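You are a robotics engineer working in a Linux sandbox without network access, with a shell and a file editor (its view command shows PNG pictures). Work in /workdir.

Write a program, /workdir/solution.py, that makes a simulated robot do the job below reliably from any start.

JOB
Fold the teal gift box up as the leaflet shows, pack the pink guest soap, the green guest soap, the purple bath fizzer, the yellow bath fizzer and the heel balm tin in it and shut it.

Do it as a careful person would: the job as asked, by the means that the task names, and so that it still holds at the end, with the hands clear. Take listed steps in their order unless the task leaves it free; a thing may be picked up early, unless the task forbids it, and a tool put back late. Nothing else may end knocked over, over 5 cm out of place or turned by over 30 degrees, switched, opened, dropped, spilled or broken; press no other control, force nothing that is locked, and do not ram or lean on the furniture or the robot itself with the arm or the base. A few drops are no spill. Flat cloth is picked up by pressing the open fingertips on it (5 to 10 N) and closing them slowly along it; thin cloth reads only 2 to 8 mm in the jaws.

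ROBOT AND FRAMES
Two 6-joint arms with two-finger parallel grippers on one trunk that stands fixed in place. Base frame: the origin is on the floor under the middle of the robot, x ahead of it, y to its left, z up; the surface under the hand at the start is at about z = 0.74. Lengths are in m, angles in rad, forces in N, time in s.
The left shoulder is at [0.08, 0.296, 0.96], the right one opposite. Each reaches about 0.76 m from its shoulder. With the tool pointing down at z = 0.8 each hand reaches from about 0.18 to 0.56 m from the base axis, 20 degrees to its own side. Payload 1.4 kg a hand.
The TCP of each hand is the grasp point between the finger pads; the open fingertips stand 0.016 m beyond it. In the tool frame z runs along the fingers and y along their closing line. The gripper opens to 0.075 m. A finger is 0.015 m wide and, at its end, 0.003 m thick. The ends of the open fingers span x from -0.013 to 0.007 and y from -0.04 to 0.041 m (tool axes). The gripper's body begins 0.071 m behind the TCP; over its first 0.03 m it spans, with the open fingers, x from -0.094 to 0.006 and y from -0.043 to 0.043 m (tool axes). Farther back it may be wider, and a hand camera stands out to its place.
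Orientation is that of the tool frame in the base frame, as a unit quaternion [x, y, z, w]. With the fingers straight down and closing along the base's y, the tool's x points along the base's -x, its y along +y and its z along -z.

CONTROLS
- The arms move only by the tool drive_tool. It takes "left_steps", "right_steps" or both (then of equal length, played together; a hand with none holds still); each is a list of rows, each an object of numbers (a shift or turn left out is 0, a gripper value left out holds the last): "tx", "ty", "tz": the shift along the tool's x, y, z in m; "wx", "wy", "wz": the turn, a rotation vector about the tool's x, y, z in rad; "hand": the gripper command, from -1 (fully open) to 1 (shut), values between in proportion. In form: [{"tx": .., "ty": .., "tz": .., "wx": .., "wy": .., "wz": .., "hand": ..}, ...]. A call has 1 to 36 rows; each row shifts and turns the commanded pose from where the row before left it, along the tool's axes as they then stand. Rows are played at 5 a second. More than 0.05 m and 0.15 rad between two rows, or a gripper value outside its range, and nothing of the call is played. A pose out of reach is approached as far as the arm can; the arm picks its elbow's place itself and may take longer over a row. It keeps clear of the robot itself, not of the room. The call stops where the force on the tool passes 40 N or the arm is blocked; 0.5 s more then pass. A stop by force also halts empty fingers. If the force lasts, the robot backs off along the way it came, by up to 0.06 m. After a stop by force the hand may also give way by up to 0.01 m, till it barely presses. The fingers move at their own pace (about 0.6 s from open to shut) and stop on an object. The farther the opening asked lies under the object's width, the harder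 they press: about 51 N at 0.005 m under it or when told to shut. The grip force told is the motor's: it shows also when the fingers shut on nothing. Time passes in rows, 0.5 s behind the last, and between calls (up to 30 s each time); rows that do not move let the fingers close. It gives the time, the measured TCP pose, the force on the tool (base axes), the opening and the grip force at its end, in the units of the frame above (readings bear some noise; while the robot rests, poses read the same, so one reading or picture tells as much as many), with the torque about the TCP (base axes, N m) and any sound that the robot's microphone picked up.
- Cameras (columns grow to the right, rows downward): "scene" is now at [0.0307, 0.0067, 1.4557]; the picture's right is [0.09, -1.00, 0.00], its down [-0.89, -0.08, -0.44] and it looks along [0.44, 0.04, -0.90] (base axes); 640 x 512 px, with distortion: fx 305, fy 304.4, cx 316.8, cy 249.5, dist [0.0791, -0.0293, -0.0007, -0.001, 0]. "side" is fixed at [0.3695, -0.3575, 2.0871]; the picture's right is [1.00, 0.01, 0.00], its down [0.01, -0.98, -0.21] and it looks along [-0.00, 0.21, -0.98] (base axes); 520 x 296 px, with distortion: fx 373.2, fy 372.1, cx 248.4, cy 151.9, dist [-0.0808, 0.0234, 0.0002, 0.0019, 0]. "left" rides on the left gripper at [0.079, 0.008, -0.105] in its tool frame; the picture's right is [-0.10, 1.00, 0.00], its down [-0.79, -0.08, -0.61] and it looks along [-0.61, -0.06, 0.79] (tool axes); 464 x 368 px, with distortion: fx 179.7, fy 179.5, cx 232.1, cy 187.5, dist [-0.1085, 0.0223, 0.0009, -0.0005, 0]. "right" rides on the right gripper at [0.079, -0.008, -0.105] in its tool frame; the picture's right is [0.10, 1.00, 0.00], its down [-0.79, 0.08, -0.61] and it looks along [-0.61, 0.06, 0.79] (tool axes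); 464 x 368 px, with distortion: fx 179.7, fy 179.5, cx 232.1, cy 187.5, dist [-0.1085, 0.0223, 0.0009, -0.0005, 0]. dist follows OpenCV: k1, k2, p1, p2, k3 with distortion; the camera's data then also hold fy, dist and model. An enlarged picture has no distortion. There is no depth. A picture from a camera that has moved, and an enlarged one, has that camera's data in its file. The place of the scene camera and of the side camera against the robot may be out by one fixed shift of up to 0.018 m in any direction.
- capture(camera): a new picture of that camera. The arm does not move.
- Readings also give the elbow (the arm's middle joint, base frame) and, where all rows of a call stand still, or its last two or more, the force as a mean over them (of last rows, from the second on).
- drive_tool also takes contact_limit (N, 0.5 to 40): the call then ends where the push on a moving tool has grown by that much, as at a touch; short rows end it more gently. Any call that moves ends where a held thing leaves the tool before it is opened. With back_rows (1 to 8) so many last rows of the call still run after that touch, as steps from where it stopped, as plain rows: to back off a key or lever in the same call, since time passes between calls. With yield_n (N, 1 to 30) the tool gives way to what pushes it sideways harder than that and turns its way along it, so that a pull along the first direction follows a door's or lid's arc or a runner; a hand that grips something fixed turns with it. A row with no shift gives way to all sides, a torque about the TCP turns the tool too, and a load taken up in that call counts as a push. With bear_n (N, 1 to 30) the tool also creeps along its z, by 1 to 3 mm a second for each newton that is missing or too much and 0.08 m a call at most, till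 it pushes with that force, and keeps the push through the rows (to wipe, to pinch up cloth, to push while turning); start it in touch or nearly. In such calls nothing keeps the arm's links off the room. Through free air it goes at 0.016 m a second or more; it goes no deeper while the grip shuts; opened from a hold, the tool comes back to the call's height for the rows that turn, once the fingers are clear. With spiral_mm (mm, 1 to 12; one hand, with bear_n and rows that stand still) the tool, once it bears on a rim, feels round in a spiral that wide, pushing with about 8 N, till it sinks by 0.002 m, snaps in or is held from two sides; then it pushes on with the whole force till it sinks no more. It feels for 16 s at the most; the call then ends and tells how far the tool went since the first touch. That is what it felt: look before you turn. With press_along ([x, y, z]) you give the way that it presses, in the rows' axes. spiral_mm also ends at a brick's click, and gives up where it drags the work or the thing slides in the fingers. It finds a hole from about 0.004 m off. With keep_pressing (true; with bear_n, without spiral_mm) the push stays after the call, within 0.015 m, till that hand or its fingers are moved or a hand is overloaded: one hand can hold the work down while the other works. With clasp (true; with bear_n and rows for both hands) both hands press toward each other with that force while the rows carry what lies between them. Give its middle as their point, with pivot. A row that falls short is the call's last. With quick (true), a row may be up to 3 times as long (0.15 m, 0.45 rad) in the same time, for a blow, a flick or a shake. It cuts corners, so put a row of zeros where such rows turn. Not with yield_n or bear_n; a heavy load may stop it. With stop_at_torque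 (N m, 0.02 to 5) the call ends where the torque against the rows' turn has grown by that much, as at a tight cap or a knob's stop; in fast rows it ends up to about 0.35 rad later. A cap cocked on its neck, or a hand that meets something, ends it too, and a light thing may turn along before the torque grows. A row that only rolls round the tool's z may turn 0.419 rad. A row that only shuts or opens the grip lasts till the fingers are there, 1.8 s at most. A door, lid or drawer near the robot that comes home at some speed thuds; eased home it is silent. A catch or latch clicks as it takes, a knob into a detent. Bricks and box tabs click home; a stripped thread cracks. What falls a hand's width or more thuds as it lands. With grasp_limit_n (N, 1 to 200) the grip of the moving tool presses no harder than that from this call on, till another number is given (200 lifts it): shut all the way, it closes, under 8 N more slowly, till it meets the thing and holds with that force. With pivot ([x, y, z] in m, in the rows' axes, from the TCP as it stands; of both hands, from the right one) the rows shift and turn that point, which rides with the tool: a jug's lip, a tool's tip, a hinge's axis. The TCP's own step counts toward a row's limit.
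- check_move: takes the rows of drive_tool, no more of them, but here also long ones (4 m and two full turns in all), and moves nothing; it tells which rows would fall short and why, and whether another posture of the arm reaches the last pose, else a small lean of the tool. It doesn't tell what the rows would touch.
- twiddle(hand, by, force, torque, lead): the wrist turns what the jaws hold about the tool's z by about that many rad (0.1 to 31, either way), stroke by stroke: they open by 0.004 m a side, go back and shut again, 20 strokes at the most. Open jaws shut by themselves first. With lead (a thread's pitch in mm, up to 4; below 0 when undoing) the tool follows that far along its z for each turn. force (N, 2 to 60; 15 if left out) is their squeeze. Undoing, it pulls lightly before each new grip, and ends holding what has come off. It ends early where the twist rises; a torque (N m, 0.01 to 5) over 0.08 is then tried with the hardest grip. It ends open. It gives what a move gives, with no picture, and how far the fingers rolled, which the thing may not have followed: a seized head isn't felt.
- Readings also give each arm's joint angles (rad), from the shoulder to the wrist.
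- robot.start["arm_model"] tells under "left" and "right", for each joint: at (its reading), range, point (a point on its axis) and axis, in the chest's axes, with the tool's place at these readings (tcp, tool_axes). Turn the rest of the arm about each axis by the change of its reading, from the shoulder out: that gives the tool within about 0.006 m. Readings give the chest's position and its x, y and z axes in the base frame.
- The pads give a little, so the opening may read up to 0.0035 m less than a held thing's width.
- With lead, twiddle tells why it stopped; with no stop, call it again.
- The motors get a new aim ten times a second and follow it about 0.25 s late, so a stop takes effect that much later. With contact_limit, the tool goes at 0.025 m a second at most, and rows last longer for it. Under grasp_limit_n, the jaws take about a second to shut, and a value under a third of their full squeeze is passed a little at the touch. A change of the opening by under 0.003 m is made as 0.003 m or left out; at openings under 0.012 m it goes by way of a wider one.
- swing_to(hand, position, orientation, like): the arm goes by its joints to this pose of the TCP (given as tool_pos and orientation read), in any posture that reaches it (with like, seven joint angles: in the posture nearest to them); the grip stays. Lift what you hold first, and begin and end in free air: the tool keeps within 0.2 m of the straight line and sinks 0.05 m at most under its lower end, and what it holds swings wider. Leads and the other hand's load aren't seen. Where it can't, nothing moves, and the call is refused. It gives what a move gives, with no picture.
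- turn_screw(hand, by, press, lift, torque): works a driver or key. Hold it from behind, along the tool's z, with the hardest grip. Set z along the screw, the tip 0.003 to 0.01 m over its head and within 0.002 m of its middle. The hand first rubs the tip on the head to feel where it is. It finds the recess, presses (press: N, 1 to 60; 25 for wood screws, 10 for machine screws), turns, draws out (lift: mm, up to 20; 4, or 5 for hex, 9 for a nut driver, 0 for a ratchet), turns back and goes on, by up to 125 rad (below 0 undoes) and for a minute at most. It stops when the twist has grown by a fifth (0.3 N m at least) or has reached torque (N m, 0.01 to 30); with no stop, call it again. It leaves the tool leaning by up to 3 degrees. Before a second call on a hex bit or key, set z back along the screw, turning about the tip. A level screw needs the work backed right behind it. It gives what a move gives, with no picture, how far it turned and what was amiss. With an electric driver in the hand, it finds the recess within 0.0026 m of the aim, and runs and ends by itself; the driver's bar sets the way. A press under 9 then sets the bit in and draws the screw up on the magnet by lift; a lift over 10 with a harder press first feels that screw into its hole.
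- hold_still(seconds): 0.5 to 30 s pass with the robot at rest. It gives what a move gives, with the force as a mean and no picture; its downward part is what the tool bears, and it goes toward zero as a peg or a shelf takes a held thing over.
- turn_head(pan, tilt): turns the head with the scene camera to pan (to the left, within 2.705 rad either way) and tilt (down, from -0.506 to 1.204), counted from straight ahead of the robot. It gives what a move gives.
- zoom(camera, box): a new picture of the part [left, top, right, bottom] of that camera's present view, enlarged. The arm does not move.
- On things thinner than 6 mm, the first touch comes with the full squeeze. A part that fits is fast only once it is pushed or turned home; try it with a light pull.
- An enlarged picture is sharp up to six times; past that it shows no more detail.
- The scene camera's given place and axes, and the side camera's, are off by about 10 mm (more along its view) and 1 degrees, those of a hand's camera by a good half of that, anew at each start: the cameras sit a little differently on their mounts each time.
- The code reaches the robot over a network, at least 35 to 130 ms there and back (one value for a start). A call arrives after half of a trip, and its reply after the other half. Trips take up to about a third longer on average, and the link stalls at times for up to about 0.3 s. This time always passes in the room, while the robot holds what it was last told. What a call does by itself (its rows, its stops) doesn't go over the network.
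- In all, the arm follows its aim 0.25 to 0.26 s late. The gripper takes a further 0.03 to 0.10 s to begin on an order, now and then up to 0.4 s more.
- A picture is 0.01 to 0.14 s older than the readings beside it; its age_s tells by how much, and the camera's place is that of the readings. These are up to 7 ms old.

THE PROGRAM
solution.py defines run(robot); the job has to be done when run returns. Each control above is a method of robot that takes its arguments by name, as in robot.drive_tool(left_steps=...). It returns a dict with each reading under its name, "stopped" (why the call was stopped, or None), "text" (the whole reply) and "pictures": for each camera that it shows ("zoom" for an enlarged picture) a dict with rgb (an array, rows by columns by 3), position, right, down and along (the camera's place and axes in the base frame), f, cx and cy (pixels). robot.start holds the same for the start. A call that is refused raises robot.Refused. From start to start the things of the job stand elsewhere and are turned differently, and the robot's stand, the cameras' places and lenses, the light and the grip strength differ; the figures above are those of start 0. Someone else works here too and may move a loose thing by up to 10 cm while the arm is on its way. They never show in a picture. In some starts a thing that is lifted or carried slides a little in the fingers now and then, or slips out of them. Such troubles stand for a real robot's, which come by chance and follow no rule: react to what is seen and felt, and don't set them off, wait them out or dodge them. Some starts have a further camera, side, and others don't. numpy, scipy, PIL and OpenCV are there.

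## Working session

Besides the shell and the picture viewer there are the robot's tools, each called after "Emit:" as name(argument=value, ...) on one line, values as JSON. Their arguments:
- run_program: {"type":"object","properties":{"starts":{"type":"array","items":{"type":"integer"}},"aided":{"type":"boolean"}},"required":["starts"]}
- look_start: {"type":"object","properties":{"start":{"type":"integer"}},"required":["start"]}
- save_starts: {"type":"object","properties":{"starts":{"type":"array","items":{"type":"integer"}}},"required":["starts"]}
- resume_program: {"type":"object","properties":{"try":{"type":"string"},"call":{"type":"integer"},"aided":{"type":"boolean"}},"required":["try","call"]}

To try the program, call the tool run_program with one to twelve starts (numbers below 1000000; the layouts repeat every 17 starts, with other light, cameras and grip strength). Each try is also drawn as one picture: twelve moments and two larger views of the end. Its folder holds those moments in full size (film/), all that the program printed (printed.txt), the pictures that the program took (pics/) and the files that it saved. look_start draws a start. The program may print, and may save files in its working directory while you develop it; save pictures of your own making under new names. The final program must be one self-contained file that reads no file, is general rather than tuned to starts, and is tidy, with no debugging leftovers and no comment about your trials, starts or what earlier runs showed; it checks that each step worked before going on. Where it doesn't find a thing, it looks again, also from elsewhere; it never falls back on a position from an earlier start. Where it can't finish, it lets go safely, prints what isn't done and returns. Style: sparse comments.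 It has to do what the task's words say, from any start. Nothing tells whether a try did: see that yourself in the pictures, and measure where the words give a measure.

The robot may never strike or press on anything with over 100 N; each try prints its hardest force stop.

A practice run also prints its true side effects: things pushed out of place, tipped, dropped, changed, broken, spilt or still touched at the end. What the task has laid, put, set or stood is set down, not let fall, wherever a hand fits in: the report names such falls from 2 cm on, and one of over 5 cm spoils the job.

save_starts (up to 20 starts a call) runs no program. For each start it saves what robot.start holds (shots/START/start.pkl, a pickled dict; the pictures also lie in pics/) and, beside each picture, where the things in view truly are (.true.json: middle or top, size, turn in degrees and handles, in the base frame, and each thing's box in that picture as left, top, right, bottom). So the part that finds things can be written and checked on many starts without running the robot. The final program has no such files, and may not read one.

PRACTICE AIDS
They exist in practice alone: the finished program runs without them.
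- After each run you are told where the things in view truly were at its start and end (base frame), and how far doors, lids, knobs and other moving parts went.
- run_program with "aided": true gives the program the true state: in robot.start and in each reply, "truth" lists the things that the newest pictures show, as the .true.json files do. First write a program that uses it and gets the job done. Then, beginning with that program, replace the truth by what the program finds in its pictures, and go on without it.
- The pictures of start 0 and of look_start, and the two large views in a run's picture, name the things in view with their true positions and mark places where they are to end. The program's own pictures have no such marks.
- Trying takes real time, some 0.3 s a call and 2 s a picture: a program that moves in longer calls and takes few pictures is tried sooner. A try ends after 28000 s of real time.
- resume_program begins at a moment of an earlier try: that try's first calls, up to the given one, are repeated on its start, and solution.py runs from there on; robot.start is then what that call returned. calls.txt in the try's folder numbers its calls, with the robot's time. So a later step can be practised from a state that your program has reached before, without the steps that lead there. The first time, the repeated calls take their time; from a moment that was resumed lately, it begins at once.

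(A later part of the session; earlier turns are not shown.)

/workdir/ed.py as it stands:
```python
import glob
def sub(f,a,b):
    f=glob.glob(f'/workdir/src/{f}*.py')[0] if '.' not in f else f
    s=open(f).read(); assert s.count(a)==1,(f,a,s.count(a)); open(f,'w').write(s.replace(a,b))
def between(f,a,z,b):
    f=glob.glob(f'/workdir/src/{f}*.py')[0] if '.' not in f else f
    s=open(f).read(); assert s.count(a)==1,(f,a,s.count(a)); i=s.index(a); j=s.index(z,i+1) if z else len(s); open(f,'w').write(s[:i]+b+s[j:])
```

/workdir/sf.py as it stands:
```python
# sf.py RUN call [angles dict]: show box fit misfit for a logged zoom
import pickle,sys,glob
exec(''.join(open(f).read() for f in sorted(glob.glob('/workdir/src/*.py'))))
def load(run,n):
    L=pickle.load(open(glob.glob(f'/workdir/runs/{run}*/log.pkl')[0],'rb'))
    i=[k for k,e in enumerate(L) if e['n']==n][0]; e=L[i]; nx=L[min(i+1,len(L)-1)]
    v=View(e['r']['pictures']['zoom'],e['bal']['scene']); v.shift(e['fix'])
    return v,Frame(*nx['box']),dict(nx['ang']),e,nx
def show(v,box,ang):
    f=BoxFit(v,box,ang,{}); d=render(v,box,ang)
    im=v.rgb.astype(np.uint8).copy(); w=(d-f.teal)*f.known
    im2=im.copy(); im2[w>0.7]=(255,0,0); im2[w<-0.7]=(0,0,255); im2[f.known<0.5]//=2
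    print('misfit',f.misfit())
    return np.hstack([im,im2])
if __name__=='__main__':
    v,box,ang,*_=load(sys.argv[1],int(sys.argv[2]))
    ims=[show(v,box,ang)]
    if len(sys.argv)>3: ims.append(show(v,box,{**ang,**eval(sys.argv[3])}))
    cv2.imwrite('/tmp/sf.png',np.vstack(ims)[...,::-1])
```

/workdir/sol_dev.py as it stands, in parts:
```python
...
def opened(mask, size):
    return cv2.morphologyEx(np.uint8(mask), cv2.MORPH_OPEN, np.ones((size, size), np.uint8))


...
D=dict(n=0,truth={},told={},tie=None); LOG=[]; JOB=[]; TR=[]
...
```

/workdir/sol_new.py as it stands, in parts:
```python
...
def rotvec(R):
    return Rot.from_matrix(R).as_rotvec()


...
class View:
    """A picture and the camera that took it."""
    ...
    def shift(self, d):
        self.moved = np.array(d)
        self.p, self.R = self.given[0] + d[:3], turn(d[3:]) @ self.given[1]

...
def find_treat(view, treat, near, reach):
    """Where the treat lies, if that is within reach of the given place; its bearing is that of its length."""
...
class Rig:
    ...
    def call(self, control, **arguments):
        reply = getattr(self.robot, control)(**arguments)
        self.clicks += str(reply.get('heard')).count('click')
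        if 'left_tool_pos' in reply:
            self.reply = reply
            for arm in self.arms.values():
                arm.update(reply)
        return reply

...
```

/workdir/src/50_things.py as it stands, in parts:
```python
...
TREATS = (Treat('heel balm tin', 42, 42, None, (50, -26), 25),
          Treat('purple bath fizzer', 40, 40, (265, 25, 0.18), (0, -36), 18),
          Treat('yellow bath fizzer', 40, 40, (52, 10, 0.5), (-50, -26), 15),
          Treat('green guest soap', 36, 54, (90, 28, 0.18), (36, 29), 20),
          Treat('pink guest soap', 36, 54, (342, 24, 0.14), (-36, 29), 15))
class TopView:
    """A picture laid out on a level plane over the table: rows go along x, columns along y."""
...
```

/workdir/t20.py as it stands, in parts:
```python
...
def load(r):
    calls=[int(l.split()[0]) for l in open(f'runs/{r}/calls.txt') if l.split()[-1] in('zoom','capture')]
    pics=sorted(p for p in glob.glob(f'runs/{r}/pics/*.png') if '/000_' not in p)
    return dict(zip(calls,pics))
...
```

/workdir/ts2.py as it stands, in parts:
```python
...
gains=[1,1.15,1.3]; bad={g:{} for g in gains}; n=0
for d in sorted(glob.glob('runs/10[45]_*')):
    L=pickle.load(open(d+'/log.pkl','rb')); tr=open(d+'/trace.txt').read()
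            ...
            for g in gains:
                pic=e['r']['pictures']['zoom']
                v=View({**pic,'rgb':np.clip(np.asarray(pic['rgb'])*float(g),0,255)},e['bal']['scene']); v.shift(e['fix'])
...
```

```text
truly, at the end (base frame, m): teal gift box middle [0.391, -0.179, 0.742], turned 175.0 degrees; pink guest soap middle [0.26, 0.17, 0.753], turned -87.0 degrees; teal gift box inside top [0.391, -0.181, 0.743], turned 175.0 degrees; green guest soap middle [0.342, 0.088, 0.753], turned -87.0 degrees; purple bath fizzer middle [0.26, 0.088, 0.753], turned -90.0 degrees; yellow bath fizzer middle [0.342, 0.17, 0.753], turned -90.0 degrees; heel balm tin middle [0.422, 0.13, 0.753], turned -90.0 degrees; teal gift box left back ear middle [0.446, -0.264, 0.767], turned to 87.4 degrees (shut 90.0, open 0.0); teal gift box left side middle [0.482, -0.188, 0.767], turned to 89.6 degrees (shut 90.0, open 0.0); teal gift box back wall middle [0.38, -0.286, 0.742], turned to -0.0 degrees (shut 90.0, open 0.0); teal gift box right back ear middle [0.32, -0.252, 0.767], turned to 86.9 degrees (shut 90.0, open 0.0); teal gift box left lid wing middle [0.477, -0.401, 0.742], turned to 0.1 degrees (shut 90.0, open 0.0); teal gift box left front ear middle [0.46, -0.107, 0.767], turned to 89.6 degrees (shut 90.0, open 0.0); gift box leaflet middle [0.651, -0.231, 0.873], turned -78.0 degrees; teal gift box lid middle [0.371, -0.387, 0.741], turned to 0.0 degrees (shut 90.0, open 0.0); teal gift box wall top middle [0.398, -0.101, 0.792], turned to 93.2 degrees (shut 90.0, open 0.0)
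truly, parts that move: teal gift box front wall turns from 90 (shut) to 0 (open) degrees: -0 at the start, -0.3 to 91.1 on the way, 89.5 at the end; teal gift box wall top turns from 90 (shut) to 0 (open) degrees: -0 at the start, -1.3 to 96.1 on the way, 93.2 at the end; teal gift box inner wall turns from 90 (shut) to 0 (open) degrees: -0 at the start, -0 to 107.2 on the way, 86 at the end; teal gift box left front ear turns from 90 (shut) to 0 (open) degrees: -0 at the start, -8.7 to 147.3 on the way, 89.6 at the end; teal gift box left side turns from 90 (shut) to 0 (open) degrees: 0 at the start, 0 to 140.3 on the way, 89.6 at the end; teal gift box right front ear turns from 90 (shut) to 0 (open) degrees: -0 at the start, -10.1 to 149.1 on the way, 89.6 at the end; teal gift box right side turns from 90 (shut) to 0 (open) degrees: 0 at the start, 0 to 141.1 on the way, 89.6 at the end; teal gift box back wall turns from 90 (shut) to 0 (open) degrees: -0 at the start, -1.4 to 0.3 on the way, -0 at the end
1@62 2@63 3@171 4@227 5@247 6@283

start 208: the program ran to its end; ended at 481 s after 253 calls; force stops 0; side effects: none; picture: runs/108_start208/film.png
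truly, at the start (base frame, m): teal gift box middle [0.413, -0.161, 0.741], turned 170.0 degrees; pink guest soap middle [0.31, 0.17, 0.753], turned -87.0 degrees; teal gift box inside top [0.412, -0.163, 0.743], turned 170.0 degrees; green guest soap middle [0.392, 0.088, 0.753], turned -87.0 degrees; purple bath fizzer middle [0.31, 0.088, 0.753], turned -90.0 degrees; yellow bath fizzer middle [0.392, 0.17, 0.753], turned -90.0 degrees; heel balm tin middle [0.472, 0.13, 0.753], turned -90.0 degrees; soap tray middle [0.39, 0.13, 0.745], turned -90.0 degrees; teal gift box right side middle [0.297, -0.142, 0.741], turned to 0.0 degrees (shut 90.0, open 0.0); teal gift box right front ear middle [0.315, -0.036, 0.741], turned to -0.0 degrees (shut 90.0, open 0.0); teal gift box right back ear middle [0.279, -0.247, 0.741], turned to 0.0 degrees (shut 90.0, open 0.0); teal gift box front wall middle [0.431, -0.056, 0.741], turned to -0.0 degrees (shut 90.0, open 0.0); teal gift box inner wall middle [0.44, 0.001, 0.741], turned to -0.0 degrees (shut 90.0, open 0.0); teal gift box wall top middle [0.436, -0.027, 0.741], turned to -0.0 degrees (shut 90.0, open 0.0); teal gift box back wall middle [0.395, -0.267, 0.741], turned to -0.0 degrees (shut 90.0, open 0.0); teal gift box right lid wing middle [0.272, -0.353, 0.741], turned to 0.0 degrees (shut 90.0, open 0.0)
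truly, at the end (base frame, m): teal gift box middle [0.363, -0.196, 0.742], turned 177.0 degrees; pink guest soap middle [0.31, 0.17, 0.753], turned -87.0 degrees; teal gift box inside top [0.363, -0.197, 0.743], turned 177.0 degrees; green guest soap middle [0.392, 0.088, 0.753], turned -87.0 degrees; purple bath fizzer middle [0.31, 0.088, 0.753], turned -90.0 degrees; yellow bath fizzer middle [0.392, 0.17, 0.753], turned -90.0 degrees; heel balm tin middle [0.472, 0.13, 0.753], turned -90.0 degrees; teal gift box left back ear middle [0.422, -0.279, 0.767], turned to 86.4 degrees (shut 90.0, open 0.0); teal gift box left side middle [0.454, -0.201, 0.767], turned to 89.5 degrees (shut 90.0, open 0.0); teal gift box back wall middle [0.357, -0.303, 0.742], turned to -0.0 degrees (shut 90.0, open 0.0); teal gift box left lid wing middle [0.458, -0.414, 0.742], turned to 0.0 degrees (shut 90.0, open 0.0); teal gift box right back ear middle [0.295, -0.272, 0.767], turned to 86.3 degrees (shut 90.0, open 0.0); teal gift box left front ear middle [0.429, -0.121, 0.767], turned to 89.6 degrees (shut 90.0, open 0.0); teal gift box lid middle [0.352, -0.405, 0.741], turned to 0.0 degrees (shut 90.0, open 0.0); teal gift box wall top middle [0.367, -0.117, 0.792], turned to 92.4 degrees (shut 90.0, open 0.0); teal gift box inner wall middle [0.367, -0.121, 0.767], turned to 86.8 degrees (shut 90.0, open 0.0)
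truly, parts that move: teal gift box right side turns from 90 (shut) to 0 (open) degrees: 0 at the start, 0 to 140.3 on the way, 89.5 at the end; teal gift box right front ear turns from 90 (shut) to 0 (open) degrees: -0 at the start, -8.6 to 149.9 on the way, 89.6 at the end; teal gift box right back ear turns from 90 (shut) to 0 (open) degrees: 0 at the start, -8.8 to 149 on the way, 86.3 at the end; teal gift box front wall turns from 90 (shut) to 0 (open) degrees: -0 at the start, -0.1 to 91 on the way, 89.4 at the end; teal gift box inner wall turns from 90 (shut) to 0 (open) degrees: -0 at the start, -0 to 108 on the way, 86.8 at the end; teal gift box wall top turns from 90 (shut) to 0 (open) degrees: -0 at the start, -0.4 to 96.1 on the way, 92.4 at the end; teal gift box back wall turns from 90 (shut) to 0 (open) degrees: -0 at the start, -0.9 to 0.4 on the way, -0 at the end; teal gift box right lid wing turns from 90 (shut) to 0 (open) degrees: 0 at the start, 0 to 0.1 on the way, 0.1 at the end
1@62 2@63 3@159 4@201 5@218 6@253

start 216: the program ran to its end; ended at 542 s after 292 calls; force stops 1, the hardest at 40 N; side effects: none; picture: runs/108_start216/film.png
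truly, at the start (base frame, m): teal gift box middle [0.471, -0.276, 0.741], turned 179.0 degrees; pink guest soap middle [0.41, 0.12, 0.753], turned -87.0 degrees; teal gift box inside top [0.471, -0.278, 0.743], turned 179.0 degrees; green guest soap middle [0.492, 0.038, 0.753], turned -87.0 degrees; purple bath fizzer middle [0.41, 0.038, 0.753], turned -90.0 degrees; yellow bath fizzer middle [0.492, 0.12, 0.753], turned -90.0 degrees; heel balm tin middle [0.572, 0.08, 0.753], turned -90.0 degrees; teal gift box right front ear middle [0.356, -0.167, 0.741], turned to -0.0 degrees (shut 90.0, open 0.0); teal gift box right side middle [0.354, -0.275, 0.741], turned to 0.0 degrees (shut 90.0, open 0.0); teal gift box front wall middle [0.473, -0.169, 0.741], turned to -0.0 degrees (shut 90.0, open 0.0); teal gift box wall top middle [0.473, -0.14, 0.741], turned to -0.0 degrees (shut 90.0, open 0.0); teal gift box inner wall middle [0.474, -0.112, 0.741], turned to -0.0 degrees (shut 90.0, open 0.0); teal gift box right back ear middle [0.352, -0.381, 0.741], turned to 0.0 degrees (shut 90.0, open 0.0); teal gift box back wall middle [0.469, -0.384, 0.741], turned to -0.0 degrees (shut 90.0, open 0.0); teal gift box left front ear middle [0.59, -0.171, 0.741], turned to -0.0 degrees (shut 90.0, open 0.0); teal gift box left side middle [0.588, -0.278, 0.741], turned to 0.0 degrees (shut 90.0, open 0.0)
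truly, at the end (base frame, m): teal gift box middle [0.379, -0.174, 0.742], turned 178.0 degrees; pink guest soap middle [0.386, 0.141, 0.753], turned -87.0 degrees; teal gift box inside top [0.379, -0.176, 0.743], turned 178.0 degrees; green guest soap middle [0.467, 0.058, 0.753], turned -88.0 degrees; purple bath fizzer middle [0.385, 0.059, 0.753], turned -91.0 degrees; yellow bath fizzer middle [0.468, 0.14, 0.753], turned -90.0 degrees; heel balm tin middle [0.548, 0.099, 0.753], turned -90.0 degrees; teal gift box left back ear middle [0.439, -0.256, 0.767], turned to 86.1 degrees (shut 90.0, open 0.0); teal gift box left side middle [0.471, -0.177, 0.767], turned to 89.8 degrees (shut 90.0, open 0.0); teal gift box back wall middle [0.375, -0.281, 0.742], turned to -0.1 degrees (shut 90.0, open 0.0); teal gift box left lid wing middle [0.479, -0.39, 0.742], turned to 0.3 degrees (shut 90.0, open 0.0); teal gift box right back ear middle [0.313, -0.253, 0.767], turned to 85.3 degrees (shut 90.0, open 0.0); teal gift box left front ear middle [0.444, -0.098, 0.767], turned to 89.6 degrees (shut 90.0, open 0.0); teal gift box lid middle [0.372, -0.383, 0.741], turned to 0.1 degrees (shut 90.0, open 0.0); teal gift box wall top middle [0.382, -0.096, 0.792], turned to 94.7 degrees (shut 90.0, open 0.0); teal gift box inner wall middle [0.382, -0.1, 0.767], turned to 84.5 degrees (shut 90.0, open 0.0)
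truly, parts that move: teal gift box right front ear turns from 90 (shut) to 0 (open) degrees: -0 at the start, -16.3 to 149.9 on the way, 89.6 at the end; teal gift box right side turns from 90 (shut) to 0 (open) degrees: 0 at the start, 0 to 144.1 on the way, 89.8 at the end; teal gift box front wall turns from 90 (shut) to 0 (open) degrees: -0 at the start, -0.1 to 90.6 on the way, 89.5 at the end; teal gift box wall top turns from 90 (shut) to 0 (open) degrees: -0 at the start, -0.3 to 100.6 on the way, 94.7 at the end; teal gift box inner wall turns from 90 (shut) to 0 (open) degrees: -0 at the start, -0 to 109.9 on the way, 84.5 at the end; teal gift box right back ear turns from 90 (shut) to 0 (open) degrees: 0 at the start, -16.5 to 147.8 on the way, 85.3 at the end; teal gift box back wall turns from 90 (shut) to 0 (open) degrees: -0 at the start, -1.4 to 5.2 on the way, -0.1 at the end; teal gift box left front ear turns from 90 (shut) to 0 (open) degrees: -0 at the start, -24.7 to 149.1 on the way, 89.6 at the end
1@62 2@69 3@170 4@215 5@233 6@292

start 349: the program ran to its end; ended at 537 s after 291 calls; force stops 0; side effects: none; picture: runs/108_start349/film.png
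truly, at the start (base frame, m): teal gift box middle [0.463, -0.099, 0.741], turned -150.0 degrees; pink guest soap middle [0.41, 0.27, 0.753], turned -87.0 degrees; teal gift box inside top [0.464, -0.1, 0.743], turned -150.0 degrees; green guest soap middle [0.492, 0.188, 0.753], turned -87.0 degrees; purple bath fizzer middle [0.41, 0.188, 0.753], turned -90.0 degrees; yellow bath fizzer middle [0.492, 0.27, 0.753], turned -90.0 degrees; heel balm tin middle [0.572, 0.23, 0.753], turned -90.0 degrees; teal gift box right front ear middle [0.308, -0.064, 0.741], turned to -0.0 degrees (shut 90.0, open 0.0); teal gift box right side middle [0.361, -0.157, 0.741], turned to 0.0 degrees (shut 90.0, open 0.0); teal gift box front wall middle [0.409, -0.006, 0.741], turned to -0.0 degrees (shut 90.0, open 0.0); teal gift box wall top middle [0.395, 0.019, 0.741], turned to -0.0 degrees (shut 90.0, open 0.0); teal gift box inner wall middle [0.381, 0.044, 0.741], turned to -0.0 degrees (shut 90.0, open 0.0); teal gift box right back ear middle [0.415, -0.249, 0.741], turned to 0.0 degrees (shut 90.0, open 0.0); soap tray middle [0.49, 0.23, 0.745], turned -90.0 degrees; teal gift box left front ear middle [0.511, 0.053, 0.741], turned to -0.0 degrees (shut 90.0, open 0.0); teal gift box back wall middle [0.517, -0.191, 0.741], turned to -0.0 degrees (shut 90.0, open 0.0)
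truly, at the end (base frame, m): teal gift box middle [0.39, -0.188, 0.742], turned 178.0 degrees; pink guest soap middle [0.41, 0.27, 0.753], turned -87.0 degrees; teal gift box inside top [0.39, -0.19, 0.743], turned 178.0 degrees; green guest soap middle [0.492, 0.188, 0.753], turned -87.0 degrees; purple bath fizzer middle [0.41, 0.188, 0.753], turned -90.0 degrees; yellow bath fizzer middle [0.492, 0.27, 0.753], turned -90.0 degrees; heel balm tin middle [0.572, 0.23, 0.753], turned -90.0 degrees; teal gift box left back ear middle [0.45, -0.271, 0.767], turned to 86.1 degrees (shut 90.0, open 0.0); teal gift box left side middle [0.481, -0.192, 0.767], turned to 89.7 degrees (shut 90.0, open 0.0); teal gift box back wall middle [0.386, -0.296, 0.742], turned to -0.1 degrees (shut 90.0, open 0.0); teal gift box left lid wing middle [0.488, -0.405, 0.742], turned to 0.2 degrees (shut 90.0, open 0.0); teal gift box right back ear middle [0.324, -0.266, 0.767], turned to 86.2 degrees (shut 90.0, open 0.0); teal gift box lid middle [0.382, -0.397, 0.741], turned to 0.1 degrees (shut 90.0, open 0.0); teal gift box left front ear middle [0.455, -0.112, 0.767], turned to 89.6 degrees (shut 90.0, open 0.0); teal gift box wall top middle [0.393, -0.11, 0.792], turned to 94.4 degrees (shut 90.0, open 0.0); teal gift box inner wall middle [0.393, -0.114, 0.767], turned to 84.8 degrees (shut 90.0, open 0.0)
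truly, parts that move: teal gift box right front ear turns from 90 (shut) to 0 (open) degrees: -0 at the start, -3 to 150.3 on the way, 89.6 at the end; teal gift box right side turns from 90 (shut) to 0 (open) degrees: 0 at the start, 0 to 136.7 on the way, 89.7 at the end; teal gift box front wall turns from 90 (shut) to 0 (open) degrees: -0 at the start, -0.2 to 91.2 on the way, 89.5 at the end; teal gift box wall top turns from 90 (shut) to 0 (open) degrees: -0 at the start, -0.4 to 96 on the way, 94.4 at the end; teal gift box inner wall turns from 90 (shut) to 0 (open) degrees: -0 at the start, -0 to 108 on the way, 84.8 at the end; teal gift box right back ear turns from 90 (shut) to 0 (open) degrees: 0 at the start, -3.1 to 149.1 on the way, 86.2 at the end; teal gift box left front ear turns from 90 (shut) to 0 (open) degrees: -0 at the start, -11 to 149 on the way, 89.6 at the end; teal gift box back wall turns from 90 (shut) to 0 (open) degrees: -0 at the start, -0.3 to 0.7 on the way, -0.1 at the end
1@62 2@63 3@185 4@229 5@255 6@291

start 351: the program ran to its end; ended at 501 s after 270 calls; force stops 0; side effects: none; picture: runs/108_start351/film.png
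truly, at the start (base frame, m): teal gift box middle [0.413, -0.122, 0.741], turned 170.0 degrees; pink guest soap middle [0.31, 0.27, 0.753], turned -87.0 degrees; teal gift box inside top [0.412, -0.124, 0.743], turned 170.0 degrees; green guest soap middle [0.392, 0.188, 0.753], turned -87.0 degrees; purple bath fizzer middle [0.31, 0.188, 0.753], turned -90.0 degrees; yellow bath fizzer middle [0.392, 0.27, 0.753], turned -90.0 degrees; heel balm tin middle [0.472, 0.23, 0.753], turned -90.0 degrees; teal gift box right side middle [0.297, -0.103, 0.741], turned to 0.0 degrees (shut 90.0, open 0.0); teal gift box right front ear middle [0.316, 0.003, 0.741], turned to -0.0 degrees (shut 90.0, open 0.0); teal gift box right back ear middle [0.279, -0.208, 0.741], turned to 0.0 degrees (shut 90.0, open 0.0); teal gift box front wall middle [0.431, -0.017, 0.741], turned to -0.0 degrees (shut 90.0, open 0.0); teal gift box wall top middle [0.436, 0.012, 0.741], turned to -0.0 degrees (shut 90.0, open 0.0); teal gift box inner wall middle [0.441, 0.04, 0.741], turned to -0.0 degrees (shut 90.0, open 0.0); soap tray middle [0.39, 0.23, 0.745], turned -90.0 degrees; teal gift box back wall middle [0.394, -0.228, 0.741], turned to -0.0 degrees (shut 90.0, open 0.0); teal gift box right lid wing middle [0.271, -0.314, 0.741], turned to 0.0 degrees (shut 90.0, open 0.0)
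truly, at the end (base frame, m): teal gift box middle [0.37, -0.201, 0.742], turned 176.0 degrees; pink guest soap middle [0.31, 0.27, 0.753], turned -87.0 degrees; teal gift box inside top [0.37, -0.202, 0.743], turned 176.0 degrees; green guest soap middle [0.392, 0.188, 0.753], turned -87.0 degrees; purple bath fizzer middle [0.31, 0.188, 0.753], turned -90.0 degrees; yellow bath fizzer middle [0.392, 0.27, 0.753], turned -90.0 degrees; heel balm tin middle [0.472, 0.23, 0.753], turned -90.0 degrees; teal gift box left back ear middle [0.429, -0.284, 0.767], turned to 86.0 degrees (shut 90.0, open 0.0); teal gift box left side middle [0.462, -0.206, 0.767], turned to 89.6 degrees (shut 90.0, open 0.0); teal gift box back wall middle [0.364, -0.308, 0.742], turned to -0.0 degrees (shut 90.0, open 0.0); teal gift box right back ear middle [0.302, -0.277, 0.767], turned to 86.3 degrees (shut 90.0, open 0.0); teal gift box left lid wing middle [0.464, -0.419, 0.742], turned to 0.0 degrees (shut 90.0, open 0.0); teal gift box left front ear middle [0.437, -0.126, 0.767], turned to 89.6 degrees (shut 90.0, open 0.0); teal gift box lid middle [0.357, -0.409, 0.741], turned to 0.0 degrees (shut 90.0, open 0.0); teal gift box wall top middle [0.375, -0.122, 0.792], turned to 93.1 degrees (shut 90.0, open 0.0); teal gift box inner wall middle [0.375, -0.126, 0.767], turned to 86.1 degrees (shut 90.0, open 0.0)
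truly, parts that move: teal gift box right side turns from 90 (shut) to 0 (open) degrees: 0 at the start, 0 to 140.9 on the way, 89.6 at the end; teal gift box right front ear turns from 90 (shut) to 0 (open) degrees: -0 at the start, -9.8 to 149.1 on the way, 89.6 at the end; teal gift box right back ear turns from 90 (shut) to 0 (open) degrees: 0 at the start, -10 to 149.4 on the way, 86.3 at the end; teal gift box front wall turns from 90 (shut) to 0 (open) degrees: -0 at the start, -0.1 to 91.1 on the way, 89.5 at the end; teal gift box wall top turns from 90 (shut) to 0 (open) degrees: -0 at the start, -0.2 to 97.1 on the way, 93.1 at the end; teal gift box inner wall turns from 90 (shut) to 0 (open) degrees: -0 at the start, -0 to 106.5 on the way, 86.1 at the end; teal gift box back wall turns from 90 (shut) to 0 (open) degrees: -0 at the start, -1 to 0.5 on the way, -0 at the end; teal gift box right lid wing turns from 90 (shut) to 0 (open) degrees: 0 at the start, 0 to 0.1 on the way, 0.1 at the end
1@62 2@63 3@170 4@216 5@234 6@270

start 352: the program ran to its end; ended at 554 s after 296 calls; force stops 1, the hardest at 40 N; side effects: none; picture: runs/108_start352/film.png
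truly, at the start (base frame, m): teal gift box middle [0.471, -0.276, 0.741], turned 179.0 degrees; pink guest soap middle [0.41, 0.12, 0.753], turned -87.0 degrees; teal gift box inside top [0.471, -0.278, 0.743], turned 179.0 degrees; green guest soap middle [0.492, 0.038, 0.753], turned -87.0 degrees; purple bath fizzer middle [0.41, 0.038, 0.753], turned -90.0 degrees; yellow bath fizzer middle [0.492, 0.12, 0.753], turned -90.0 degrees; heel balm tin middle [0.572, 0.08, 0.753], turned -90.0 degrees; teal gift box right front ear middle [0.356, -0.167, 0.741], turned to -0.0 degrees (shut 90.0, open 0.0); teal gift box right side middle [0.354, -0.275, 0.741], turned to 0.0 degrees (shut 90.0, open 0.0); teal gift box front wall middle [0.473, -0.169, 0.741], turned to -0.0 degrees (shut 90.0, open 0.0); teal gift box wall top middle [0.473, -0.14, 0.741], turned to -0.0 degrees (shut 90.0, open 0.0); teal gift box inner wall middle [0.474, -0.112, 0.741], turned to -0.0 degrees (shut 90.0, open 0.0); teal gift box right back ear middle [0.352, -0.381, 0.741], turned to 0.0 degrees (shut 90.0, open 0.0); teal gift box back wall middle [0.469, -0.384, 0.741], turned to -0.0 degrees (shut 90.0, open 0.0); teal gift box left front ear middle [0.59, -0.171, 0.741], turned to -0.0 degrees (shut 90.0, open 0.0); teal gift box left side middle [0.588, -0.278, 0.741], turned to 0.0 degrees (shut 90.0, open 0.0)
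truly, at the end (base frame, m): teal gift box middle [0.389, -0.195, 0.742], turned 175.0 degrees; pink guest soap middle [0.377, 0.146, 0.753], turned -87.0 degrees; teal gift box inside top [0.389, -0.197, 0.743], turned 175.0 degrees; green guest soap middle [0.46, 0.065, 0.753], turned -87.0 degrees; purple bath fizzer middle [0.378, 0.064, 0.753], turned -89.0 degrees; yellow bath fizzer middle [0.459, 0.147, 0.753], turned -90.0 degrees; heel balm tin middle [0.54, 0.108, 0.753], turned -90.0 degrees; teal gift box left back ear middle [0.446, -0.281, 0.767], turned to 84.3 degrees (shut 90.0, open 0.0); teal gift box left side middle [0.481, -0.202, 0.767], turned to 89.8 degrees (shut 90.0, open 0.0); teal gift box back wall middle [0.381, -0.302, 0.742], turned to -0.1 degrees (shut 90.0, open 0.0); teal gift box left lid wing middle [0.479, -0.415, 0.742], turned to 0.2 degrees (shut 90.0, open 0.0); teal gift box right back ear middle [0.32, -0.27, 0.767], turned to 85.9 degrees (shut 90.0, open 0.0); teal gift box left front ear middle [0.458, -0.122, 0.767], turned to 89.6 degrees (shut 90.0, open 0.0); teal gift box lid middle [0.373, -0.404, 0.741], turned to 0.1 degrees (shut 90.0, open 0.0); teal gift box wall top middle [0.396, -0.117, 0.792], turned to 94.6 degrees (shut 90.0, open 0.0); teal gift box inner wall middle [0.395, -0.12, 0.767], turned to 84.6 degrees (shut 90.0, open 0.0)
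truly, parts that move: teal gift box right front ear turns from 90 (shut) to 0 (open) degrees: -0 at the start, -4.7 to 150.1 on the way, 89.6 at the end; teal gift box right side turns from 90 (shut) to 0 (open) degrees: 0 at the start, 0 to 137.9 on the way, 89.8 at the end; teal gift box front wall turns from 90 (shut) to 0 (open) degrees: -0 at the start, -0.1 to 90.4 on the way, 89.5 at the end; teal gift box wall top turns from 90 (shut) to 0 (open) degrees: -0 at the start, -0.3 to 101.4 on the way, 94.6 at the end; teal gift box inner wall turns from 90 (shut) to 0 (open) degrees: -0 at the start, -0 to 110.3 on the way, 84.6 at the end; teal gift box right back ear turns from 90 (shut) to 0 (open) degrees: 0 at the start, -4.9 to 148.7 on the way, 85.9 at the end; teal gift box back wall turns from 90 (shut) to 0 (open) degrees: -0 at the start, -0.5 to 0.2 on the way, -0.1 at the end; teal gift box left front ear turns from 90 (shut) to 0 (open) degrees: -0 at the start, -19.2 to 149.1 on the way, 89.6 at the end
1@62 2@69 3@181 4@225 5@244 6@296

start 354: the program ran to its end; ended at 501 s after 275 calls; force stops 0; side effects: none; picture: runs/108_start354/film.png
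truly, at the start (base frame, m): teal gift box middle [0.399, -0.158, 0.741], turned -172.0 degrees; pink guest soap middle [0.31, 0.17, 0.753], turned -87.0 degrees; teal gift box inside top [0.399, -0.16, 0.743], turned -172.0 degrees; green guest soap middle [0.392, 0.088, 0.753], turned -87.0 degrees; purple bath fizzer middle [0.31, 0.088, 0.753], turned -90.0 degrees; yellow bath fizzer middle [0.392, 0.17, 0.753], turned -90.0 degrees; heel balm tin middle [0.472, 0.13, 0.753], turned -90.0 degrees; teal gift box right side middle [0.283, -0.174, 0.741], turned to 0.0 degrees (shut 90.0, open 0.0); teal gift box right front ear middle [0.269, -0.067, 0.741], turned to -0.0 degrees (shut 90.0, open 0.0); teal gift box front wall middle [0.385, -0.052, 0.741], turned to -0.0 degrees (shut 90.0, open 0.0); teal gift box wall top middle [0.381, -0.023, 0.741], turned to -0.0 degrees (shut 90.0, open 0.0); teal gift box inner wall middle [0.377, 0.005, 0.741], turned to -0.0 degrees (shut 90.0, open 0.0); teal gift box right back ear middle [0.297, -0.28, 0.741], turned to 0.0 degrees (shut 90.0, open 0.0); soap tray middle [0.39, 0.13, 0.745], turned -90.0 degrees; teal gift box back wall middle [0.413, -0.264, 0.741], turned to -0.0 degrees (shut 90.0, open 0.0); teal gift box left side middle [0.515, -0.142, 0.741], turned to 0.0 degrees (shut 90.0, open 0.0)
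truly, at the end (base frame, m): teal gift box middle [0.378, -0.196, 0.742], turned 178.0 degrees; pink guest soap middle [0.31, 0.17, 0.753], turned -87.0 degrees; teal gift box inside top [0.378, -0.197, 0.743], turned 178.0 degrees; green guest soap middle [0.392, 0.088, 0.753], turned -87.0 degrees; purple bath fizzer middle [0.31, 0.088, 0.753], turned -90.0 degrees; yellow bath fizzer middle [0.392, 0.17, 0.753], turned -90.0 degrees; heel balm tin middle [0.472, 0.13, 0.753], turned -90.0 degrees; teal gift box left back ear middle [0.438, -0.278, 0.767], turned to 85.4 degrees (shut 90.0, open 0.0); teal gift box left side middle [0.47, -0.199, 0.767], turned to 89.7 degrees (shut 90.0, open 0.0); teal gift box back wall middle [0.374, -0.303, 0.742], turned to -0.0 degrees (shut 90.0, open 0.0); teal gift box right back ear middle [0.312, -0.273, 0.767], turned to 86.0 degrees (shut 90.0, open 0.0); teal gift box left lid wing middle [0.477, -0.412, 0.742], turned to 0.1 degrees (shut 90.0, open 0.0); teal gift box left front ear middle [0.444, -0.12, 0.767], turned to 89.6 degrees (shut 90.0, open 0.0); teal gift box lid middle [0.371, -0.405, 0.741], turned to 0.0 degrees (shut 90.0, open 0.0); teal gift box wall top middle [0.381, -0.117, 0.792], turned to 94.0 degrees (shut 90.0, open 0.0); teal gift box inner wall middle [0.381, -0.121, 0.767], turned to 85.2 degrees (shut 90.0, open 0.0)
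truly, parts that move: teal gift box right side turns from 90 (shut) to 0 (open) degrees: 0 at the start, 0 to 138.3 on the way, 89.7 at the end; teal gift box right front ear turns from 90 (shut) to 0 (open) degrees: -0 at the start, -5.3 to 149.8 on the way, 89.6 at the end; teal gift box front wall turns from 90 (shut) to 0 (open) degrees: -0 at the start, -0.2 to 91.3 on the way, 89.5 at the end; teal gift box wall top turns from 90 (shut) to 0 (open) degrees: -0 at the start, -1.3 to 94.6 on the way, 94 at the end; teal gift box inner wall turns from 90 (shut) to 0 (open) degrees: -0 at the start, -0 to 107.3 on the way, 85.2 at the end; teal gift box right back ear turns from 90 (shut) to 0 (open) degrees: 0 at the start, -5.5 to 148.8 on the way, 86 at the end; teal gift box back wall turns from 90 (shut) to 0 (open) degrees: -0 at the start, -0.2 to 0.3 on the way, -0 at the end; teal gift box left side turns from 90 (shut) to 0 (open) degrees: 0 at the start, 0 to 144.2 on the way, 89.7 at the end
1@62 2@63 3@166 4@222 5@239 6@275
```

```bash
cd /workdir && cat /tmp/ts2.txt; sed -i 's/\[4:14\]/[4:18]/' ro.py; python ro.py 108 | cut -c1-480; python sm.py 108 | sed 's/flapmax.*//'
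```

```text
1 372 {'FALSE yello': (2, ['104/324#470[652. 246.]', '105/339#61[452. -74.]'])}
1.15 372 {'pink ': (1, ['105/349#470'])}
1.3 372 {'pink ': (6, ['105/330#61', '105/330#474', '105/330#506', '105/349#470', '105/349#506'])}
108:1013 o88,36 F2,-4 88/53/18 e95|o86,38 F4,0 91/51/18 e100|o87,31 F2,4 89/63/29 e99|o95,21 F0,3 88/94/35 e90|o85,22 F-5,3 89/97/59 e90
108:208 o87,37 F4,-3 89/50/17 e94|o85,41 F2,-1 91/50/17 e97|o87,33 F2,1 88/59/29 e95|o92,24 F0,2 87/87/36 e89|o84,22 F-0,4 89/93/62 e90
108:216 o87,36 F4,-2 89/56/18 e94|o85,39 F3,-0 91/55/18 e96|o89,31 F1,1 85/68/28 e90|o93,23 F1,3 86/88/36 e89|o85,22 F1,4 89/97/56 e90|o125,50 F1,1 51/56/59 e86|o115,30 F1,-0 51/56/59 e86|o104,35 F3,-1 61/54/57 e87|o92,40 F2,-3 81/53/56 e89|o86,40 F6,2 91/53/56 e95|o87,40 F1,0 89/53/56 e92|o91,29 F0,1 76/52/59 e88|o94,26 F-1,3 80/54/73 e89|o85,10 F-0,2 88/71/91 e90
108:311 o87,37 F5,-5 88/52/20 e93|o84,40 F1,1 91/51/20 e97|o86,32 F1,3 88/63/27 e95|o92,25 F-2,5 87/82/39 e89|o83,22 F-0,4 89/92/63 e90
108:325 o86,39 F2,-3 88/48/20 e91|o84,41 F3,-1 90/47/20 e95|o87,32 F1,2 86/64/30 e91|o91,24 F1,4 87/82/41 e89|o82,21 F1,4 89/96/59 e90
108:326 o86,39 F5,-3 88/52/18 e93|o84,41 F4,0 91/51/18 e97|o86,33 F2,1 89/62/28 e95|o92,24 F2,3 87/86/36 e89|o83,23 F1,3 88/90/64 e90
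108:335 o87,37 F2,-5 91/50/20 e97|o86,40 F2,-2 90/50/20 e96|o87,32 F1,2 87/68/28 e93|o93,25 F-1,2 87/85/37 e89|o85,23 F-1,4 89/97/59 e90
108:336 o84,38 F5,-3 91/50/21 e98|o83,40 F2,-1 91/50/21 e97|o85,32 F-1,2 88/58/33 e94|o90,27 F-2,4 86/77/41 e89|o85,22 F-2,3 89/94/62 e90
108:349 o88,37 F6,-3 91/48/18 e97|o87,39 F3,1 91/48/18 e99|o87,31 F2,2 91/60/28 e98|o94,24 F-1,4 87/84/38 e89|o86,22 F0,3 88/90/64 e90
108:351 o88,37 F5,-3 85/52/19 e89|o83,41 F3,-2 91/50/19 e97|o85,33 F1,1 88/60/29 e94|o90,29 F-1,4 86/80/38 e89|o91,26 F3,1 83/78/29 e89|o92,27 F-3,4 85/82/38 e89|o82,22 F2,5 89/97/58 e90
108:352 o86,38 F5,-3 90/53/19 e100|o90,35 F3,1 80/61/22 e91|o135,37 F0,2 43/58/20 e87|o119,22 F1,2 43/58/20 e87|o104,32 F4,-1 54/58/20 e87|o93,38 F6,-0 78/58/20 e88|o86,40 F1,-2 89/53/20 e98|o86,40 F5,1 88/52/20 e95|o87,32 F-0,2 88/65/29 e97|o94,23 F2,4 87/92/35 e89|o84,20 F2,3 89/97/58 e90
108:354 o87,37 F5,-2 89/51/19 e95|o85,39 F4,3 91/50/19 e101|o87,33 F-0,2 89/61/28 e96|o93,24 F1,3 87/86/38 e89|o84,21 F1,4 89/93/64 e90
108_start1013 |y|LWBsBsLWBB|Leeee|C|RhK| 
108_start208 ||LWBsBsLWWB|Leeee|C|RhK| 
108_start216 |y|LWBsBsLWBB|Leeee|C|Rh!RhK| 
     #248 draw_home r 10 (right hand): F at 40 
108_start311 |y|LWWBsBsLWWB|Leeee|C|RhK| 
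108_start325 ||LWWsBBsLWBB|Leeee|C|RhK| 
108_start326 ||LWWsLWWBBsB|Leeee|C|RhK| 
108_start335 |y|LWBsBsLWB|Leeee|C|RhK| 
108_start336 ||LWWBsLWWBBs|LWeeee|C|RhK| 
108_start349 ||LWBsBBsLWWBB|Leeee|sC|RhK| 
108_start351 ||LWWBsBsLWWB|Leeee|C|RhK| 
108_start352 |y|LWWBsBsLWBB|Leeee|C|R!RhK| 
     #254 roll_over r 2 (right hand): F at 40 
108_start354 ||LWWBsBsLWWB|LWeeee|C|RhK| 
```

```bash
cd /workdir && for a in "108_start216 248" "108_start352 254"; do set -- $a; echo == $1; grep -A2 -B3 "^#$2 " runs/$1/trace.txt | cut -c1-250; done; python - <<'E'
import pickle,glob,re,numpy as np
for d in sorted(glob.glob('runs/108*')):
    L=pickle.load(open(d+'/log.pkl','rb')); T=open(d+'/trace.txt').read()
    K={int(n):k for n,k in re.findall(r'^#(\d+) (hold_base|crease_top|roll_over|draw_home) ',T,re.M)}
    print(d[14:],' '.join(f"{K[e['n']][0]}{np.linalg.norm(e['r']['right_contact_force']):.0f}" for e in L if e['n'] in K), [e['r']['right_contact_force'] for e in L if K.get(e['n'])=='roll_over'][3])
E
```

```text
== 108_start216
#245 roll_over  l -11,72,34 e=-1,8,-10 F=-1,1,3 w=46.4/2 inner=36 ns=90 top=88 
#246 roll_over  l -11,72,23 e=-1,1,2 F=-3,1,4 w=27.0/2 r 1,-44,8 e=1,1,4 F=-1,-2,16 w=0.0/42 front=89 inner=56 top=97 
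#247 draw_home  l -13,70,10 e=-3,-1,-7 F=1,-2,3 w=26.9/1 inner=62 
#248 draw_home  l -15,87,10 e=-5,9,-7 F=1,-2,-2 w=8.5/55 [383,-185,-3 t1] inner=110 top=70 stopped in row 10 (right hand): the force on the tool passed its limit at 40 N (the readings are from after the stop); the commanded pose is now the measured o
#249 release  l -26,92,62 e=1,4,-9 F=-1,1,-2 w=24.7/1 [380,-171,-2 t5] back=5 front=85 inner=68 top=64 
#250 release  r -9,-47,70 e=-4,-0,-5 F=1,0,-1 w=16.0/0 [380,-178,-2 t0] back=-0 front=56 inner=59 ffe=86 nfe=86 ns=86 top=56 
== 108_start352
#251 roll_over  l -12,85,56 e=-2,3,-6 F=5,0,-5 w=75.1/0 front=41 
#252 roll_over  l -11,78,58 e=-1,8,-9 F=-1,6,-2 w=75.1/0 front=52 
#253 roll_over  l -12,59,64 e=-2,-1,-2 F=-0,5,-3 w=75.1/0 front=90 ffe=93 nfe=100 top=53 
#254 roll_over  l -14,70,52 e=-4,5,-5 F=-1,3,1 w=52.2/0 [390,-192,-5 t0] front=80 inner=22 ffe=88 nfe=91 top=61 stopped in row 2 (right hand): the force on the tool passed its limit at 40 N (the readings are from after the stop); the commanded pose i
#255 release  l -19,77,116 e=1,-9,6 F=4,-3,-2 w=68.1/0 [390,-197,-5 t0] front=43 inner=20 nfe=87 top=58 
#256 release  r -9,-51,69 e=-5,1,-5 F=-1,0,-3 w=15.9/0 [390,-199,-5 t0]  
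1013 h1 h27 c27 c30 c28 c27 c28 c28 c28 c28 r27 r27 r27 r28 r29 r27 r27 r28 r18 d18 d19 [-1.8, -0.8, 28.2]
208 h2 h25 c24 c25 c26 c24 c25 c25 c25 c26 r26 r25 r26 r26 r26 r26 r26 r26 r16 d17 d15 [1.2, -0.8, 25.9]
216 h1 h27 c26 c30 c27 c27 c27 c28 c27 c26 r27 r27 r28 r27 r27 r27 r27 r28 r16 d16 d1 h3 h27 r26 r26 r27 r26 r26 r28 r27 r28 r17 d17 [-0.8, -0.4, 27.3]
311 h1 h27 c27 c29 c27 c27 c28 c28 c28 c27 r27 r28 r27 r28 r28 r27 r27 r28 r18 d17 d15 [-1.1, -1.2, 27.9]
325 h1 h25 c24 c27 c25 c24 c25 c26 c25 c25 r24 r25 r24 r25 r25 r25 r25 r25 r15 d14 d16 [-0.6, 1.3, 25.4]
326 h2 h26 c28 c29 c27 c27 c28 c27 c28 c27 r27 r26 r29 r28 r28 r27 r28 r27 r18 d18 d17 [-1.7, -0.8, 28.2]
335 h2 h27 c27 c28 c29 c27 c28 c29 c29 c28 r28 r27 r29 r28 r28 r29 r27 r29 r19 d19 d18 [-1.2, 0.1, 27.9]
336 h2 h27 c24 c27 c24 c25 c24 c26 c26 c24 r25 r25 r25 r25 r26 r25 r25 r25 r17 d15 d16 [-0.6, -0.7, 25.3]
349 h3 h27 c29 c29 c28 c28 c27 c28 c28 c28 r27 r27 r27 r29 r29 r28 r29 r29 r19 d19 d21 [-1.7, 0.3, 28.8]
351 h2 h23 c23 c25 c23 c23 c23 c24 c23 c23 r24 r23 r22 r23 r25 r24 r24 r23 r24 r24 r14 d16 d16 [1.5, 0.5, 22.6]
352 h3 h26 c26 c28 c27 c27 c27 c26 c27 c26 r27 r27 r27 r26 r27 r2 h2 h28 r26 r27 r27 r28 r26 r27 r27 r27 r18 d18 d18 [-1.9, -0.9, 26.1]
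354 h3 h27 c27 c30 c27 c28 c27 c28 c28 c27 r27 r27 r28 r28 r29 r28 r28 r28 r17 d19 d19 [0.0, -0.7, 27.5]
```

```bash
cd /workdir && cat > t26.py <<'E'
from sf import *
v,*_=load('105_start339',61)
near=np.array([452,-74]); top=TopView(v,1,13,near-150,near+150); rgb=np.minimum(cv2.blur(top.rgb,(3,3))/v.white,1)
h,s,val=cv2.split(cv2.cvtColor(rgb,cv2.COLOR_RGB2HSV)); w,l,least=TREATS[2].colour
off=abs((h-w+180)%360-180)/l; pure=(off<1)&(s>least); core=opened((off<1)&(s>least/2),5)
ims=[rgb]+[np.dstack([opened(pure|(val>0.9)&(off<d)&(s>=least*f),5)*1.0,core,pure]) for f,d in ((0.8,1),(0.6,1.3),(0.45,1.9),(0,99))]
cv2.imwrite('/tmp/m.png',np.uint8(np.hstack(ims)*255)[...,::-1])
E
python t26.py
```

```text
(no output)
```

View /tmp/m.png

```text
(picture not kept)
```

```bash
cd /workdir && python - <<'E'
from ed import sub
sub('50',"(strength > 0.5), 5)","(strength > 0.8), 5)")
E
cat src/*.py > sol_new.py; (python ts2.py > /tmp/ts2.txt 2>&1 &) ; cat > t27.py <<'E'
import pickle,glob,re,numpy as np,sol_106 as O,sol_new as N
n=0;res={}
for d in sorted(glob.glob('runs/10[45]_*')):
    L=pickle.load(open(d+'/log.pkl','rb')); tr=open(d+'/trace.txt').read()
    kind=sorted(int(n) for n in re.findall(r'^#(\d+) pick capture',tr,re.M))
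    if len(kind)!=5: continue
    for e in L:
        if e['n'] not in kind: continue
        i=kind.index(e['n']); pic=e['r']['pictures']['left']
        p,R=e['pose']['left']; p0=np.array(e['r']['left_tool_pos']) if 'left_tool_pos' in e['r'] else np.array(L[e['n']-2]['r']['left_tool_pos'])
        R0=N.Rot.from_quat(L[e['n']-2]['r']['left_orientation']).as_matrix(); D=R@R0.T
        near=1000*(p+R@N.TIP)[:2]
        for g in (1.,1.2):
            out=[]
            for S in (O,N):
                v=S.View({**pic,'rgb':np.clip(np.asarray(pic['rgb'])*g,0,255)},e['bal']['left']); v.shift(np.r_[p+D@(v.given[0]-p0)-v.given[0],N.rotvec(D)])
                out.append(S.find_treat(v,S.TREATS[i],near,22))
            k=(g,bool(out[0]),bool(out[1]),bool(out[0] and out[1] and np.linalg.norm(out[0].at-out[1].at)>2))
            res.setdefault(k,[]).append(f'{d[14:]}#{e["n"]}:{i}')
for k,v in sorted(res.items()): print(k,len(v),v[:6])
E
python t27.py; sleep 240; cat /tmp/ts2.txt
```

```text
(1.0, True, True, False) 100 ['311#447:0', '311#463:1', '311#479:2', '311#496:3', '311#512:4', '314#459:0']
(1.2, False, True, False) 2 ['329#489:2', '336#501:2']
(1.2, True, True, False) 95 ['311#447:0', '311#463:1', '311#479:2', '311#496:3', '314#459:0', '314#475:1']
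(1.2, True, True, True) 3 ['311#512:4', '320#513:2', '330#528:4']
1 372 {'FALSE yello': (1, ['104/324#470[652. 246.]'])}
1.15 372 {'pink ': (1, ['105/349#470'])}
1.3 372 {'pink ': (6, ['105/330#61', '105/330#474', '105/330#506', '105/349#470', '105/349#506'])}
```

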